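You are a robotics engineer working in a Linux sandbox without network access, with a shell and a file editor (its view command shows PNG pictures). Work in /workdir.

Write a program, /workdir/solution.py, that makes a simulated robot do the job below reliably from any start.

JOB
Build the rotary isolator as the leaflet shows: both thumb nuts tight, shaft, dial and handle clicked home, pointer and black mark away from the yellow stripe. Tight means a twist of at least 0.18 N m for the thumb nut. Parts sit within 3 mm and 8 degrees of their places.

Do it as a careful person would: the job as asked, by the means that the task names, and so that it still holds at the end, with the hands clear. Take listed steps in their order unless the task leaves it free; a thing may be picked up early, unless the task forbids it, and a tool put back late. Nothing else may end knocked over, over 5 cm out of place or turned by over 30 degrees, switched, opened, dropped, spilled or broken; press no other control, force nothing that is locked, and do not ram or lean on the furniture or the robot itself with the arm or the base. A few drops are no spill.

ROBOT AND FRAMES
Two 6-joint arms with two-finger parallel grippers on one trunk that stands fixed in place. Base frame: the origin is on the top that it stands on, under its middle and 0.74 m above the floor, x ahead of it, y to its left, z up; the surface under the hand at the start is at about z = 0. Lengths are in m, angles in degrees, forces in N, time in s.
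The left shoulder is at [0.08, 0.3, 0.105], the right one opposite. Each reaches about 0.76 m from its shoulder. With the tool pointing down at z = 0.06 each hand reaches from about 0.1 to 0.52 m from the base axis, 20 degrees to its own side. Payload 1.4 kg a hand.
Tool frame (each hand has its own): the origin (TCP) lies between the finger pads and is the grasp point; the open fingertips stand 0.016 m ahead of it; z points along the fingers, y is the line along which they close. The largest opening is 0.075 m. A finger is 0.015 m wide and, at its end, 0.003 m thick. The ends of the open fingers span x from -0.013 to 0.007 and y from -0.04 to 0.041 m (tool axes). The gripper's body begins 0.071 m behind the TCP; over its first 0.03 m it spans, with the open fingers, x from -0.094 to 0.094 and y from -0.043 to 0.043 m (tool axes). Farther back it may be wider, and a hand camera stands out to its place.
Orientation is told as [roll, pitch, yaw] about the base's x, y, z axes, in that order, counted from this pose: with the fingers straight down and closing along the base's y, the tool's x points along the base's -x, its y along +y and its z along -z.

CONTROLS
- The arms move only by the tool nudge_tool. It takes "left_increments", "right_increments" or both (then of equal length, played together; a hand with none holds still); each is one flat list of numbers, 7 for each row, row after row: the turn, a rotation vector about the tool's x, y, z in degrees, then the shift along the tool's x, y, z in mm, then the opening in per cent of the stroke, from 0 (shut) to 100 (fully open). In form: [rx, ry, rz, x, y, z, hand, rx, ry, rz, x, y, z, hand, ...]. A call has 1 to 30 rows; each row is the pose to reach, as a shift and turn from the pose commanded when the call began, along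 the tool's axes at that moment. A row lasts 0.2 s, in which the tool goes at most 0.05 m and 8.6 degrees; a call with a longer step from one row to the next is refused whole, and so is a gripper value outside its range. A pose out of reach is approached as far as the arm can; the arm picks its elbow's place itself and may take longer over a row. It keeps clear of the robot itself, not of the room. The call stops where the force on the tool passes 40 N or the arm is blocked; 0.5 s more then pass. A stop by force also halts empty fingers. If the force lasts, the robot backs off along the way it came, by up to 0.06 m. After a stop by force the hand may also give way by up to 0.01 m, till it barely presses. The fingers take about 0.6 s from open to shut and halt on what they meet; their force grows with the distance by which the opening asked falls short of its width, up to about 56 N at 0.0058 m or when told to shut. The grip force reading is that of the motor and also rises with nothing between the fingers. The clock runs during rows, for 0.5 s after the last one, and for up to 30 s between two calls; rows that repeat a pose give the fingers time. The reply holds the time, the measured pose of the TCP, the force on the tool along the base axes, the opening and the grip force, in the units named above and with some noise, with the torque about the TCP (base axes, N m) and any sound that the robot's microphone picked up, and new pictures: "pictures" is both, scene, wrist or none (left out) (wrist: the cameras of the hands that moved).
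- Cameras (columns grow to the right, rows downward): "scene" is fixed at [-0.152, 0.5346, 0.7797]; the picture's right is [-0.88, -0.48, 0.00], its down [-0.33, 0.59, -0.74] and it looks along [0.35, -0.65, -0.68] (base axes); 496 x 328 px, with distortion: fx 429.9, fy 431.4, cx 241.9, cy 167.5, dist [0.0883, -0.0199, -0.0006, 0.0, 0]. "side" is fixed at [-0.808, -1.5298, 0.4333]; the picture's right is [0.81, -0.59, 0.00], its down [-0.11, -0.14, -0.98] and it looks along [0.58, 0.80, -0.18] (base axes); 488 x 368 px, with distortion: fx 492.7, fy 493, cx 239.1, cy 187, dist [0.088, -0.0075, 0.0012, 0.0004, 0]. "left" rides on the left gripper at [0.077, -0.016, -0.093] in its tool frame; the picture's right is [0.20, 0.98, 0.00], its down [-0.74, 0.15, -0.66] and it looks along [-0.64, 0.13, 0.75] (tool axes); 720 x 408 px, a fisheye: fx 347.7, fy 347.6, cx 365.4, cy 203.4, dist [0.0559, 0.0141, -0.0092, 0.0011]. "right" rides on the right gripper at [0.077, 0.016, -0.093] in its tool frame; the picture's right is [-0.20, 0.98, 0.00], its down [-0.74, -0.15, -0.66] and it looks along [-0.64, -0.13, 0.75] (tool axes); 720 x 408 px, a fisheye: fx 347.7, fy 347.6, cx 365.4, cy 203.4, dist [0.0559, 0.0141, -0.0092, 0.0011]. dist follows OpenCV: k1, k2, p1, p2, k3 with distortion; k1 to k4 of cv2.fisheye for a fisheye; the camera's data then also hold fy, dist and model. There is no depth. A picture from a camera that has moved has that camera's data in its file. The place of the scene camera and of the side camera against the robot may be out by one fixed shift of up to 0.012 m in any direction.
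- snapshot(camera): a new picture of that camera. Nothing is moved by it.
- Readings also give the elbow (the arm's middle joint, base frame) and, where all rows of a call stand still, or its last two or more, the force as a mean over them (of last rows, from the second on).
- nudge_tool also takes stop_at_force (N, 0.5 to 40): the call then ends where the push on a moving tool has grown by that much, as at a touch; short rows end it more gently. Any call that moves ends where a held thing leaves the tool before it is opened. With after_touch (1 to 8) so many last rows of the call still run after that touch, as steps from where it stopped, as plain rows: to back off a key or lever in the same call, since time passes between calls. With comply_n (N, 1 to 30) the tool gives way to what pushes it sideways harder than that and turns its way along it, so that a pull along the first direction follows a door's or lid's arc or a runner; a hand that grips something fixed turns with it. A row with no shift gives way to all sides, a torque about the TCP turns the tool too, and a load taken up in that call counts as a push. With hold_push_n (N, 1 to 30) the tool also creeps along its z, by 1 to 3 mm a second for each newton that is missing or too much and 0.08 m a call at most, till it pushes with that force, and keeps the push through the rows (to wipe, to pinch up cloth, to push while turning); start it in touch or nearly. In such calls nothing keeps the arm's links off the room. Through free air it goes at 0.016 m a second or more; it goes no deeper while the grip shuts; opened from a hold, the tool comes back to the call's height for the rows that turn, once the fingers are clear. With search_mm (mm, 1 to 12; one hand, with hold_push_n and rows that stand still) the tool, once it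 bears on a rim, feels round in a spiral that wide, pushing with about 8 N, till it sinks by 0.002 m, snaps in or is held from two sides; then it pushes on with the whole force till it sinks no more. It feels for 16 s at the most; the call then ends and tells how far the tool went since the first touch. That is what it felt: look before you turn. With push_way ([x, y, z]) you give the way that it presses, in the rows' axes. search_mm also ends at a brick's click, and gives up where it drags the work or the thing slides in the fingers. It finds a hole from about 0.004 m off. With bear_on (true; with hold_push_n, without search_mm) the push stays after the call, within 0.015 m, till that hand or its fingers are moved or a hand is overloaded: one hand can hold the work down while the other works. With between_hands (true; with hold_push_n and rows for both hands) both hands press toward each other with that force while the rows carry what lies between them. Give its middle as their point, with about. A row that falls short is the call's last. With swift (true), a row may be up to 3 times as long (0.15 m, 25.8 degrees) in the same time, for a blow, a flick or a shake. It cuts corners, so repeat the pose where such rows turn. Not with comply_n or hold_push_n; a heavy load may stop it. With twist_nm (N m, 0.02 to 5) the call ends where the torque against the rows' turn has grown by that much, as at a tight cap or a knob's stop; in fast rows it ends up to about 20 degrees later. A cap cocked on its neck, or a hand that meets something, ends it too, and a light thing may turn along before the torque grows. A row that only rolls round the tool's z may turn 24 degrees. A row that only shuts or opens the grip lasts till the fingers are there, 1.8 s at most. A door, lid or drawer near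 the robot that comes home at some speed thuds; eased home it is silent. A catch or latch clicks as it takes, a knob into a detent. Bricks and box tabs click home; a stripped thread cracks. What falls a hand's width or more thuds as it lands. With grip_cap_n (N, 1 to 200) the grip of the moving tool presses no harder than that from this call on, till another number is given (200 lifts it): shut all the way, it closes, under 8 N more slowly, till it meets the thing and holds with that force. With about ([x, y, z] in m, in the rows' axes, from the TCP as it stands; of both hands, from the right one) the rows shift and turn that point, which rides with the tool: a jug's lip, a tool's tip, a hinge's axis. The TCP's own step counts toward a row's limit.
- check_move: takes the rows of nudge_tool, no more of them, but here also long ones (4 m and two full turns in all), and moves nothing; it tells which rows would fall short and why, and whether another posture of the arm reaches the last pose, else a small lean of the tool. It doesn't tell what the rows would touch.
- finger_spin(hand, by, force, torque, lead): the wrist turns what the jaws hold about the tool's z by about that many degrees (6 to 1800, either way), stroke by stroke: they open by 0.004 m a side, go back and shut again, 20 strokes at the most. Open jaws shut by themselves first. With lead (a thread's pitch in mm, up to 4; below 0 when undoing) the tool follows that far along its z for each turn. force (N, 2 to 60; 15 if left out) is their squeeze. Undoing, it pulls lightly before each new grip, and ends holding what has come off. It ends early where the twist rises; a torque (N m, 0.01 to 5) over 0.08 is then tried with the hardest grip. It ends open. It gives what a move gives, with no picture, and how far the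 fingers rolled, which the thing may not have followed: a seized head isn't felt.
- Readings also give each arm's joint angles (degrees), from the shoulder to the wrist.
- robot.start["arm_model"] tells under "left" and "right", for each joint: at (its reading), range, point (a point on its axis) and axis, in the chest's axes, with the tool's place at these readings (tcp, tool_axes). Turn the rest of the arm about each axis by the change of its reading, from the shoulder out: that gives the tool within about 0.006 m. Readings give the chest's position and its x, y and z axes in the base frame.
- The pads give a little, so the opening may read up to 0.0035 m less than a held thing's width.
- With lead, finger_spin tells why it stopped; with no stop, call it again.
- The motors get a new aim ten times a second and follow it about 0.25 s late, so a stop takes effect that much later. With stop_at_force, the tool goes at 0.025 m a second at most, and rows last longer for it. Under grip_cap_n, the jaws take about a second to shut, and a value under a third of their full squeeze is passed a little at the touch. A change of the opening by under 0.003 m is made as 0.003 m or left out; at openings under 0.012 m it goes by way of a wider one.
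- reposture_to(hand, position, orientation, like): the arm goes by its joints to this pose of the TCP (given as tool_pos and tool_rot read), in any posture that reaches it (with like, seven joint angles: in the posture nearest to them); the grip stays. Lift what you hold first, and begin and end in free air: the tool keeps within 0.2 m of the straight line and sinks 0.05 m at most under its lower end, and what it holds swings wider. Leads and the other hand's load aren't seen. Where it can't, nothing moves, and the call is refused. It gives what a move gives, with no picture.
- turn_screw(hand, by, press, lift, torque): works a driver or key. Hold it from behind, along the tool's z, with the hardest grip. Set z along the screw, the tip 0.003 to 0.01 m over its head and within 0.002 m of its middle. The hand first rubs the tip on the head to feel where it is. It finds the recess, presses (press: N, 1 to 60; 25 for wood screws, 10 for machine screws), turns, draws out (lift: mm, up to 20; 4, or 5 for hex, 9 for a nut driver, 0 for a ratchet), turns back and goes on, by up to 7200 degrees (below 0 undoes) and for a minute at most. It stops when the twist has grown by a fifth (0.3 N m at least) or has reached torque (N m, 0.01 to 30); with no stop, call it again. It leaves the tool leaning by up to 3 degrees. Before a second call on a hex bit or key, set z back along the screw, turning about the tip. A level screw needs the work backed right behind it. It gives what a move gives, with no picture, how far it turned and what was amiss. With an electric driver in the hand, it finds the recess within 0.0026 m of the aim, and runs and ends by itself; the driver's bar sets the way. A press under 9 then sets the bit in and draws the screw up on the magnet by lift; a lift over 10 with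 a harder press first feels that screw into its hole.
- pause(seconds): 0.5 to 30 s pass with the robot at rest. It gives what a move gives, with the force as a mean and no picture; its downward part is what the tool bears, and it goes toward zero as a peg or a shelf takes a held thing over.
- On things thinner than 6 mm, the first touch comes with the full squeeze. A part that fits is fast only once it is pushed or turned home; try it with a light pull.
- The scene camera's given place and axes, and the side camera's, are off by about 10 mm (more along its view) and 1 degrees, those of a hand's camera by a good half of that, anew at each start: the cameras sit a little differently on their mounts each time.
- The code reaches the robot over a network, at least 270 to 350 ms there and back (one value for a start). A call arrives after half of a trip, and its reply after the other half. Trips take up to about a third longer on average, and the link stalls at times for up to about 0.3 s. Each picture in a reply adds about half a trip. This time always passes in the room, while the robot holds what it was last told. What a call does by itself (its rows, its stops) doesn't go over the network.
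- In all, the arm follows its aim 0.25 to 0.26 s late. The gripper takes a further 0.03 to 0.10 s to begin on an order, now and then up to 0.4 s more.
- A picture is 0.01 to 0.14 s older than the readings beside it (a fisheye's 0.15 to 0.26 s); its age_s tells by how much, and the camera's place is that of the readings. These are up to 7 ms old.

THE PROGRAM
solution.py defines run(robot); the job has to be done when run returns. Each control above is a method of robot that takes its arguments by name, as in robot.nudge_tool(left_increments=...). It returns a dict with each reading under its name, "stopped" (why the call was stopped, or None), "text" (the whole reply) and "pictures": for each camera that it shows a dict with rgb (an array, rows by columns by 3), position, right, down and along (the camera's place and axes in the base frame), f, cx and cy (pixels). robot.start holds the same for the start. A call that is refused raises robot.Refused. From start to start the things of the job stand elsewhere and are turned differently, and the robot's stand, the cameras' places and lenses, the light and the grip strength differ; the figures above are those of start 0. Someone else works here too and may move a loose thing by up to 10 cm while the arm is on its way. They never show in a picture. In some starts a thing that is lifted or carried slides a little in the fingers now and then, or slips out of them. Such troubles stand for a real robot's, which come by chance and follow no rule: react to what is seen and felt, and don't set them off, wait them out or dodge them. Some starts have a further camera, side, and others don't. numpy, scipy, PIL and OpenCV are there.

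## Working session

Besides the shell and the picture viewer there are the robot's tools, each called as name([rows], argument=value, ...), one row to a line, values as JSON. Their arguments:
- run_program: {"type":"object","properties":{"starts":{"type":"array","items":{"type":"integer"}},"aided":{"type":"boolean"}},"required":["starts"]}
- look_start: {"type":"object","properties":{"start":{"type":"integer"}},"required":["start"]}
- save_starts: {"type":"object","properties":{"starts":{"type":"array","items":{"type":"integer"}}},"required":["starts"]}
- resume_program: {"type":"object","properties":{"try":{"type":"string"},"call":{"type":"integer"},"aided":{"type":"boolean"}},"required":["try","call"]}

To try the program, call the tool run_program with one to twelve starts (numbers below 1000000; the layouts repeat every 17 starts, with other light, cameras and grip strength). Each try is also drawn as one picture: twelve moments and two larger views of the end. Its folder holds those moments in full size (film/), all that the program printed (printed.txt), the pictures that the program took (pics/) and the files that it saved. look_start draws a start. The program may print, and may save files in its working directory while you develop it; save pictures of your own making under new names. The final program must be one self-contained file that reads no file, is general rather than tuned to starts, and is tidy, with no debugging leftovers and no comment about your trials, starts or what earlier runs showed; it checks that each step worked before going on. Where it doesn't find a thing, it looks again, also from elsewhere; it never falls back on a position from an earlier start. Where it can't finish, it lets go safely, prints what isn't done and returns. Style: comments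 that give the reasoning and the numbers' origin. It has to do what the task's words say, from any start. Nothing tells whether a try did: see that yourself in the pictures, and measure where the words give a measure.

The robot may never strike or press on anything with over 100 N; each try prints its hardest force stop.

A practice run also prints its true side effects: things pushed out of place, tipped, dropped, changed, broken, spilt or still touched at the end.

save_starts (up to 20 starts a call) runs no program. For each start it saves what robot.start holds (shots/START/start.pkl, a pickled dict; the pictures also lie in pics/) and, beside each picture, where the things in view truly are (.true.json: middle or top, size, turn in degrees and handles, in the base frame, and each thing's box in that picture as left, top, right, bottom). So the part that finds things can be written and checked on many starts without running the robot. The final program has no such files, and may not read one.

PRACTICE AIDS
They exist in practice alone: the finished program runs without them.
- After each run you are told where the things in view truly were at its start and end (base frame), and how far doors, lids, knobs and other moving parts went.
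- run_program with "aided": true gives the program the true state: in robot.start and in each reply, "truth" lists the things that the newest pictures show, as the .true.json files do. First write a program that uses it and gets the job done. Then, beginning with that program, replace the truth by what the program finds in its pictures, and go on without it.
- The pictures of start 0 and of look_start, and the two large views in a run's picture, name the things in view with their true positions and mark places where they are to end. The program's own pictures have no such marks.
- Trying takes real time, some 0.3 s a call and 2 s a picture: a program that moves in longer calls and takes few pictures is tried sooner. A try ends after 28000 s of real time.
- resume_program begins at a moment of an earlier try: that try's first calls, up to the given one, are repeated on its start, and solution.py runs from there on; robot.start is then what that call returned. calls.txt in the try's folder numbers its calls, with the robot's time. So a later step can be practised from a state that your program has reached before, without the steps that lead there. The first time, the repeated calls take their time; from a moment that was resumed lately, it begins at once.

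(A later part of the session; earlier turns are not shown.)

View /workdir/v/b.png

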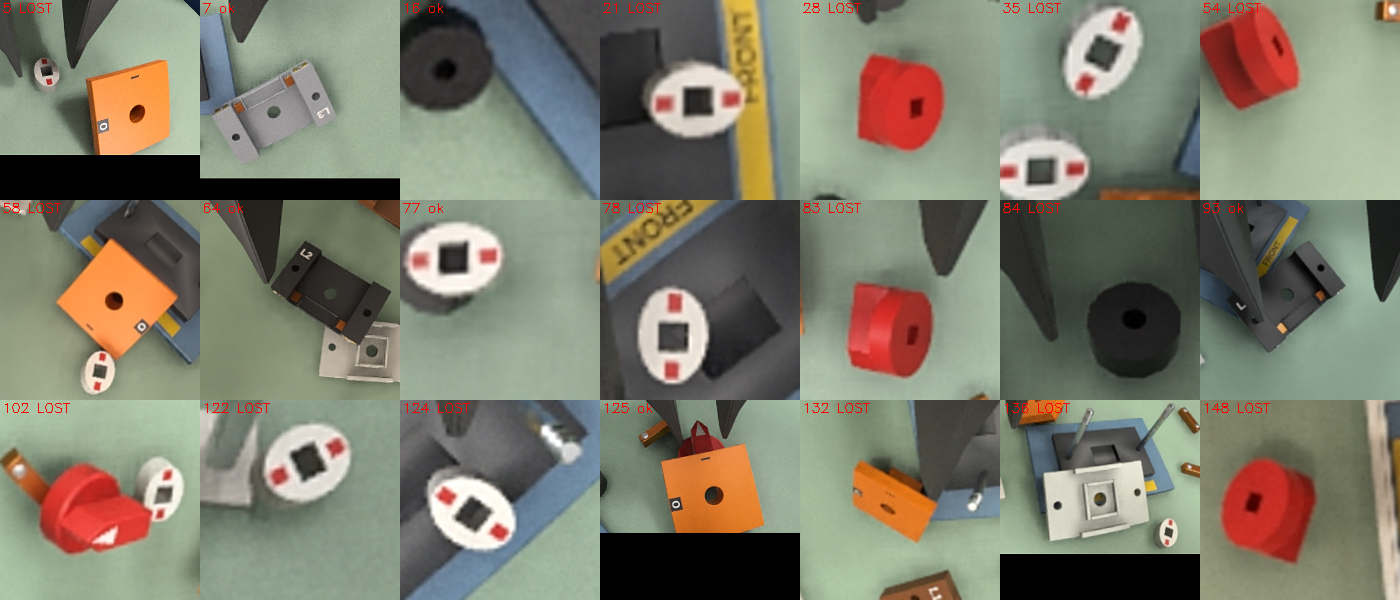

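View /workdir/v/a.png

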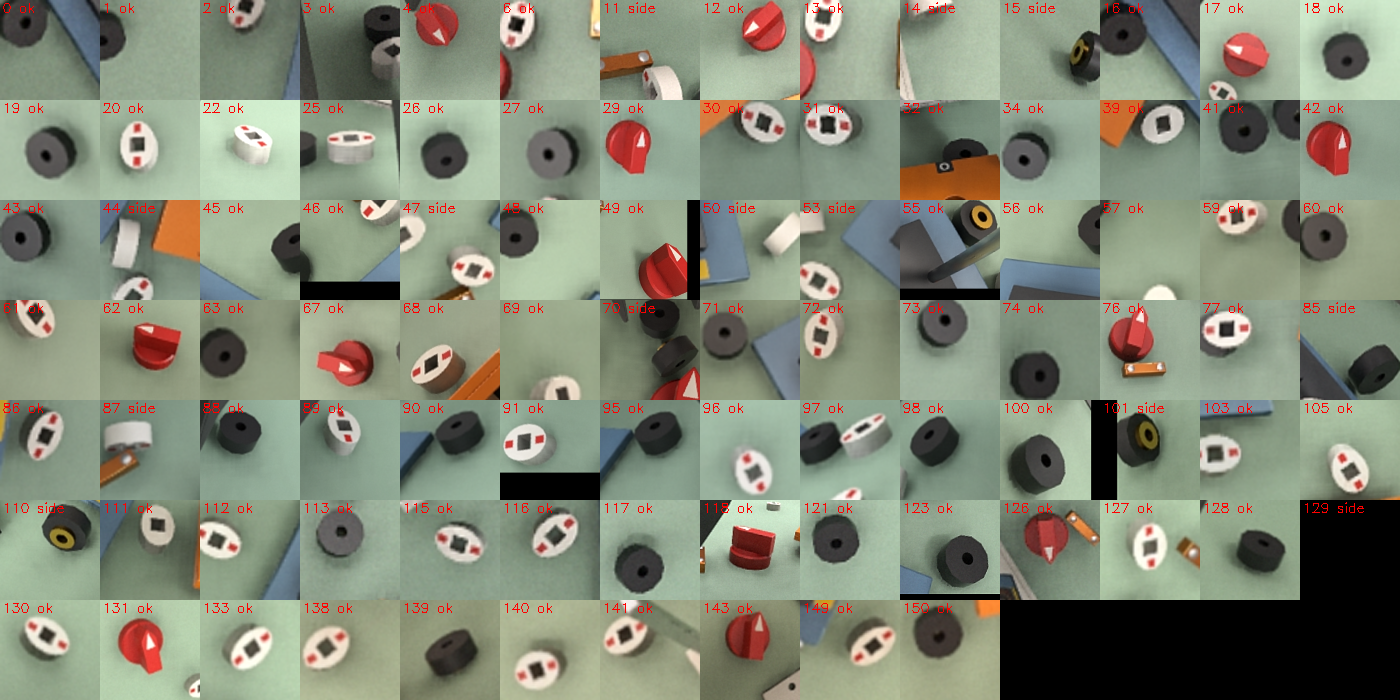

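```bash
cd /workdir/dev; cat src/d_picture.py; sed -n 28,110p src/a_maths.py
```

```text
# --------------------------------------------------------------------------- pictures

class Lens:
    """OpenCV's fisheye model of a hand camera."""

    def __init__(self, data):
        self.focal, self.centre = np.array([data["f"], data["fy"]]), np.array([data["cx"], data["cy"]])
        self.k, self.size = np.array(data["dist"]), np.array(data["rgb"].shape[1::-1])

    def stretch(self, angle):
        a2, k = angle * angle, self.k
        return 1 + a2 * (k[0] + a2 * (k[1] + a2 * (k[2] + a2 * k[3])))

    def project(self, points):
        radius = np.hypot(points[..., 0], points[..., 1]) + 1e-9
        angle = np.minimum(np.arctan2(radius, points[..., 2]), 1.5)
        return points[..., :2] * (angle * self.stretch(angle) / radius)[..., None] * self.focal + self.centre

    def rays(self, pixels):
        flat = (np.asarray(pixels, float) - self.centre) / self.focal
        angle = radius = norm(flat) + 1e-9
        for _ in range(6):
            angle = radius / self.stretch(angle)
        return np.concatenate([flat * (np.sin(angle) / radius)[..., None], np.cos(angle)[..., None]], -1)

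    def shows(self, pixels, border=3):
        return ((pixels > border) & (pixels < self.size - 1 - border)).all(-1)


# A colour is the logarithms of red/green, blue/green and brightness, less those of the table
# nearby, which takes out light and colour cast.  Listed are middle and spread of each paint.
COLOURS = {
    "white": ((0.20, 0.15, 0.15), (0.14, 0.14, 0.35)), "grey": ((0.17, 0.18, -0.15), (0.14, 0.14, 0.35)),
    "black": ((0.17, 0.16, -1.00), (0.16, 0.16, 0.45)), "ink": ((0.30, 0.10, -0.70), (0.25, 0.25, 0.80)),
    "brown": ((0.60, -0.10, -0.60), (0.22, 0.22, 0.50)), "red": ((1.15, 0.15, -0.55), (0.50, 0.20, 0.55)),
    "orange": ((0.75, -0.75, -0.30), (0.28, 0.45, 0.55)), "copper": ((0.75, -0.60, -0.40), (0.35, 0.45, 0.70)),
    "blue": ((-0.10, 0.40, -0.25), (0.18, 0.18, 0.45)), "yellow": ((0.35, -0.80, -0.20), (0.20, 0.40, 0.50)),
    "rivet": ((0.25, 0.10, 0.10), (0.20, 0.20, 0.60)), "brass": ((0.40, -0.50, -0.50), (0.30, 0.40, 0.80)),
    "any": ((0, 0, 0), (9, 9, 9)),
}
PAD = 100                                       # pixels round the maps, for shifted look-ups
EDGE_WAYS = 8


def sample(image, pixels, how=cv2.INTER_LINEAR):
    pixels = pixels.astype(np.float32)
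    return cv2.remap(image, pixels[..., 0], pixels[..., 1], how, borderMode=cv2.BORDER_REPLICATE)


class Picture:
    """A hand camera's picture with maps of its colours and of its edges by direction."""

    def __init__(self, data):
        self.lens, self.rgb = Lens(data), data["rgb"].astype(np.float32)
        smooth = cv2.GaussianBlur(self.rgb, (0, 0), 0.8)
        logs = np.log(smooth + 12)
        tint, light = logs[..., ::2] - logs[..., 1:2], logs.mean(2)
        # Under any cast the table has some 20 % more green than it has red and blue.
        green = (tint.sum(2) < -0.2) & (np.abs(tint[..., 0] - tint[..., 1]) < 0.45) & (light > 4.3)
        tint -= np.median(tint[green], axis=0) if green.sum() > 500 else -0.2
        self.table = (norm(tint) < 0.11) & (light > 3.9)
        weight = cv2.resize(self.table.astype(np.float32), None, fx=0.125, fy=0.125, interpolation=cv2.INTER_AREA)
        lit = cv2.resize(light * self.table, weight.shape[::-1], interpolation=cv2.INTER_AREA)
        usual = lit.sum() / (weight.sum() + 1e-6)
        nearby = (cv2.GaussianBlur(lit, (0, 0), 4) + 0.02 * usual) / (cv2.GaussianBlur(weight, (0, 0), 4) + 0.02)
        self.colours = np.dstack([tint, light - cv2.resize(nearby, light.shape[::-1])])
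        gx, gy = cv2.Sobel(smooth, -1, 1, 0) / 8, cv2.Sobel(smooth, -1, 0, 1) / 8
        xx, xy, yy = (gx * gx).sum(2), (gx * gy).sum(2), (gy * gy).sum(2)
        self.layers = {}
        ways = np.arange(EDGE_WAYS) * np.pi / EDGE_WAYS
        across = [np.sqrt(np.maximum(c * c * xx + 2 * c * s * xy + s * s * yy, 0))
                  for c, s in zip(np.cos(ways).tolist(), np.sin(ways).tolist())]
        for k in range(EDGE_WAYS):
            sharp = cv2.dilate(np.maximum(across[k] - across[k - EDGE_WAYS // 2], 0), np.ones((2, 2)))
            self.layers[k] = np.pad(sharp / (sharp + 5), PAD, constant_values=0.2)

    def likeness(self, colour):
        """How well each pixel matches a paint, 0 to 1."""
        if colour not in self.layers:
            middle, spread = np.float32(COLOURS[colour])
            off = (((self.colours - middle) / spread) ** 2).sum(2)
            self.layers[colour] = np.pad(~self.table / (1 + (off / 3) ** 2), PAD, constant_values=0.3)
        return self.layers[colour][PAD:-PAD, PAD:-PAD]

    def look_up(self, keys, pixels, shifts):
        """Mean of the named maps at the pixels, for each shift of them all."""
        width = self.rgb.shape[1] + 2 * PAD
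        cells, moves = (pixels.round().astype(int) + PAD) @ [1, width], shifts @ [1, width]
        total = np.zeros(len(shifts))
        for key in np.unique(keys).tolist():
            if key not in self.layers:
                self.likeness(key)
            total += self.layers[key].ravel()[cells[keys == key, None] + moves].sum(0)
        return total / max(len(keys), 1)

    def edges_near(self, pixels, normals, reach):
        """Offset along each normal to the likeliest edge within reach, and its contrast."""
        steps = np.arange(-reach - 1.5, reach + 1.51, 0.5)
        line = pixels[:, None] + steps[:, None] * normals[:, None]
        beside = normals[:, None, ::-1] * [-1, 1]
        profile = sum(sample(self.rgb, line + a * beside, cv2.INTER_CUBIC) for a in (-1.5, -0.5, 0.5, 1.5)) / 4
        slope = norm(profile[:, 3:] + profile[:, 2:-1] - profile[:, 1:-2] - profile[:, :-3]) / 2
        steps = (steps[3:] + steps[:-3]) / 2
        peak = (slope[:, 1:-1] >= slope[:, 2:]) & (slope[:, 1:-1] > slope[:, :-2])
        merit = peak * np.sqrt(slope[:, 1:-1]) * np.exp(-0.5 * (steps[1:-1] / (0.6 * reach)) ** 2)
        best, row = merit.argmax(1) + 1, np.arange(len(pixels))
        a, b, c = slope[row, best - 1], slope[row, best], slope[row, best + 1]
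        found = merit.max(1) > 0
        return found * (steps[best] + 0.25 * (a - c) / np.minimum(a - 2 * b + c, -1e-6)), found * b


class Sight:
    """What a picture should show of a shape that stands at `view` in the camera's frame.
    `hidden` tells which points of that frame other things cover."""

    def __init__(self, picture, shape, view, hidden, most=500):
        self.picture, self.shape, self.view, self.hidden = picture, shape, view, hidden
        eye = invert(view)[:3, 3]
        edges, skin = shape.edges_seen_from(eye), shape.skin_seen_from(eye)
        skin = skin[shape.skin_colours[skin] != "steel"]        # steel mirrors what is round it
        edges = edges[::len(edges) // most + 1]
        skin = skin[shape.marked[skin] | (np.arange(len(skin)) % (2 * len(skin) // most + 1) == 0)]
        points = place(view, np.vstack([shape.points[edges], shape.skin[skin]]))
        clear = picture.lens.shows(picture.lens.project(points))
        clear[clear] = ~hidden(points[clear])
        self.edges, self.skin = edges[clear[:len(edges)]], skin[clear[len(edges):]]
        self.share, self.shows_marks = len(self.edges) / max(len(edges), 1), shape.marked[self.skin].sum() > 3

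    def outline(self, view):
        """Edge points in the camera's frame, their pixels and the edges' normals there."""
        points = place(view, self.shape.points[self.edges])
        pixels = self.picture.lens.project(points)
        way = self.picture.lens.project(points + 0.1 * self.shape.ways[self.edges] @ view[:3, :3].T) - pixels
        return points, pixels, way[:, ::-1] * [1, -1] / (norm(way)[:, None] + 1e-9)

    def merits(self, view, shifts):
        """Agreement of edges, of the body's colour and of the marks, for each shift in pixels."""
        picture, shape, limit = self.picture, self.shape, self.picture.lens.size - 1
        _, pixels, normals = self.outline(view)
        ways = (np.arctan2(normals[:, 1], normals[:, 0]) * EDGE_WAYS / np.pi).round().astype(int) % EDGE_WAYS
        edges = picture.look_up(ways, pixels.clip(0, limit), shifts)
        pixels = picture.lens.project(place(view, shape.skin[self.skin])).clip(0, limit)
        colours, marked = shape.skin_colours[self.skin], shape.marked[self.skin]
        body = picture.look_up(colours[~marked], pixels[~marked], shifts) if (~marked).sum() > 3 else edges + 0.1
        marks = picture.look_up(colours[marked], pixels[marked], shifts) if self.shows_marks else 0.8 * body
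        return edges, body, marks

    def slide(self, view, reach):
        """The best of the views shifted across the picture by up to `reach` pixels, with its merit."""
        best, reach = np.zeros(2, int), min(int(reach), PAD - 5)
        for span, step in ((reach, 3), (2, 1)) if reach > 6 else ((reach, 1),):
            line = np.arange(-(span // step), span // step + 1) * step
            shifts = best + np.stack(np.meshgrid(line, line), -1).reshape(-1, 2)
            edges, body, marks = self.merits(view, shifts)
            merit = 0.5 * edges + 0.35 * body + 0.15 * marks
            best = shifts[merit.argmax()]
        middle = self.outline(view)[1].mean(0)
        a, b = self.picture.lens.rays([middle, middle + best])
        moved = pose(at=(b - a) * norm(place(view, self.shape.points[self.edges]).mean(0))) @ view
        return merit.max(), moved

    def rates(self, view, points, pixels, directions):
        """Motion of the pixels along these directions for each part of a twist of the shape."""
        project = self.picture.lens.project
        pull = np.stack([((project(points + 0.01 * a) - pixels) * directions).sum(1) / 0.01 for a in view[:3, :3].T], 1)
        return np.c_[pull, np.cross(self.shape.points[self.edges], pull)]


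class Fit:
    """A pose fitted to the edges of a picture, from `start`, drawn toward `expected` as the
    covariance says.  `offset` and `noise` are what the edges alone tell, against `expected`."""

    def __init__(self, sight, start, expected, covariance, reaches=(5, 4, 3, 2, 2)):
        view, stiffness = start, np.linalg.inv(covariance)
        self.merit = self.grade = self.edge_merit = self.body_merit = self.mark_merit = 0.0
        for turn, reach in enumerate(reaches):
            if turn in (0, 3):
                sight = Sight(sight.picture, sight.shape, view, sight.hidden)
            if len(sight.edges) < 15:
                return
            points, pixels, normals = sight.outline(view)
            off, contrast = sight.picture.edges_near(pixels, normals, reach)
            rates, lone = sight.rates(view, points, pixels, normals), self.lone(pixels, normals)
            trust, scale = lone * contrast ** 2 / (contrast ** 2 + 50), max(0.35, reach / 5)
            offset, step = untwist(invert(expected) @ view), np.zeros(6)
            for _ in range(4):
                weight = trust / (1 + ((off - rates @ step) / scale) ** 2) / (2 * scale) ** 2
                information, pull = (rates.T * weight) @ rates, (rates.T * weight) @ off
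                step = np.linalg.solve(information + stiffness, pull - stiffness @ offset)
            view = view @ twist(step)
        loose = np.linalg.inv(information + np.diag(spreads(100, 60) ** -2))
        self.view, self.sight, self.expected = view, sight, expected
        self.offset = offset + step + loose @ (pull - information @ step)
        # Errors along one edge go together, and the shapes are true to about 0.1 mm.
        ray = view[:3, :3].T @ view[:3, 3]
        self.noise = 3 * loose + np.diag(spreads(0.08, 0.15) ** 2)
        self.noise[:3, :3] += np.outer(ray, ray) * 0.003 ** 2
        self.edge_merit = (trust * np.exp(-(off - rates @ step) ** 2)).sum() / max(lone.sum(), 1)
        _, self.body_merit, self.mark_merit = (m[0] for m in sight.merits(view, np.zeros((1, 2), int)))
        self.merit = 0.5 * self.edge_merit + 0.3 * self.body_merit + 0.2 * self.mark_merit
        self.grade = 0.6 * self.edge_merit + 0.4 * self.body_merit     # for parts in shadow, whose marks fade

    @staticmethod
    def lone(pixels, normals):
        """Edge points with no parallel edge so near that the two would blur into one."""
        a, b = cKDTree(pixels).query_pairs(4.0, output_type="ndarray").T
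        apart = np.abs(((pixels[a] - pixels[b]) * normals[a]).sum(1))
        beside = np.abs(((pixels[a] - pixels[b]) * normals[b]).sum(1))
        close = (np.abs((normals[a] * normals[b]).sum(1)) > 0.95) & (np.minimum(apart, beside) > 0.7) & (apart < 2.3)
        out = np.ones(len(pixels), bool)
        out[a[close]] = out[b[close]] = False
        return out


class FingerOutline:
    """The edges of the open fingers that their own camera sees, as measured in pictures; they
    stand in for a Shape, to find where the camera sits on the hand."""

    LINES = (((5.1, 0, 16), (5.6, 3, 17.2)), ((5.6, 3, 17.2), (5.8, 7.8, -11)), ((5.8, 7.8, -11), (6, 21.8, -45)),
             ((5.1, 0, 16), (6.3, 3.15, -50)), ((5.1, 0, 16), (-6.7, 0.3, 16)),
             ((-6.7, 0.3, 16), (-28.7, 1, -9)), ((-28.7, 1, -9), (-52.3, 2.8, -35)))

    def __init__(self, opening):
        lines = [(np.array(line) + [0, opening / 2 - 0.3, 0]) * [1, s, 1] for line in self.LINES for s in (1, -1)]
        rows = [(p, (b - a) / norm(b - a)) for a, b in lines for p in along(a, b, 2.0)]
        self.points, self.ways = map(np.array, zip(*rows))
        self.skin = np.array([(5.7, s * (opening / 2 + 3.5), z) for z in range(-30, 0, 3) for s in (1, -1)])
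        self.skin_colours, self.marked = np.full(len(self.skin), "black"), np.zeros(len(self.skin), bool)

    def edges_seen_from(self, eye):
        return np.arange(len(self.points))

    def skin_seen_from(self, eye):
        return np.arange(len(self.skin))
# --------------------------------------------------------------------------- poses (4 x 4)

def pose(turn=(0, 0, 0), at=(0, 0, 0)):
    """Pose from a rotation vector and a place; stacks of either give a stack of poses."""
    turn, at = np.broadcast_arrays(np.asarray(turn, float), np.asarray(at, float))
    out = np.zeros(turn.shape[:-1] + (4, 4))
    out[..., :3, :3] = Rotation.from_rotvec(turn.reshape(-1, 3).copy()).as_matrix().reshape(turn.shape + (3,))
    out[..., :3, 3], out[..., 3, 3] = at, 1
    return out


def frame(axes, at):
    """Pose from three nearly square axes (columns) and a place."""
    u, _, v = np.linalg.svd(axes)
    out = pose(at=at)
    out[:3, :3] = u @ v
    return out


def shift(x=0.0, y=0.0, z=0.0, yaw=0.0):
    return pose((0, 0, yaw), (x, y, z))


def twist(v):
    """Pose from six numbers: shift, then rotation vector."""
    return pose(v[..., 3:], v[..., :3])


def untwist(m):
    turn = Rotation.from_matrix(m[..., :3, :3].reshape(-1, 3, 3)).as_rotvec()
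    return np.concatenate([m[..., :3, 3], turn.reshape(m.shape[:-2] + (3,))], -1)


def invert(m):
    out = np.zeros_like(m)
    out[..., :3, :3] = np.swapaxes(m[..., :3, :3], -1, -2)
    out[..., :3, 3] = -(out[..., :3, :3] @ m[..., :3, 3:])[..., 0]
    out[..., 3, 3] = 1
    return out


def place(m, points):
    """The points carried by a pose, or by each of a stack of poses."""
    return points @ np.swapaxes(m[..., :3, :3], -1, -2) + m[..., None, :3, 3]


def skew(a):
    return np.array([[0, -a[2], a[1]], [a[2], 0, -a[0]], [-a[1], a[0], 0.0]])


def adjoint(m):
    """Turns a small twist in the frame m into the same motion told in m's parent."""
    r = m[:3, :3]
    return np.block([[r, skew(m[:3, 3]) @ r], [np.zeros((3, 3)), r]])


def norm(v):
    return np.linalg.norm(v, axis=-1)


def yaw_of(m):
    return np.arctan2(m[..., 1, 0], m[..., 0, 0])


def wrap(angle, period=2 * np.pi):
    return (angle + period / 2) % period - period / 2


def rod_distance(points, a, b):
    """Distance of the points from the stretch between a and b; stacks of all three will do."""
    way, points = (b - a)[..., None, :], points - a[..., None, :]
    share = (points * way).sum(-1, keepdims=True) / (way * way).sum(-1, keepdims=True)
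    return norm(points - share.clip(0, 1) * way)


def in_lots(function, stack, size=LOT):
    """A function of a long stack, worked out lot by lot to spare memory."""
    return np.concatenate([function(stack[i:i + size]) for i in range(0, len(stack), size)])


def spreads(mm, degrees):
    """Six standard deviations of a pose; each argument is one number or three."""
    return np.r_[np.ones(3) * mm, np.ones(3) * degrees * DEG]
```

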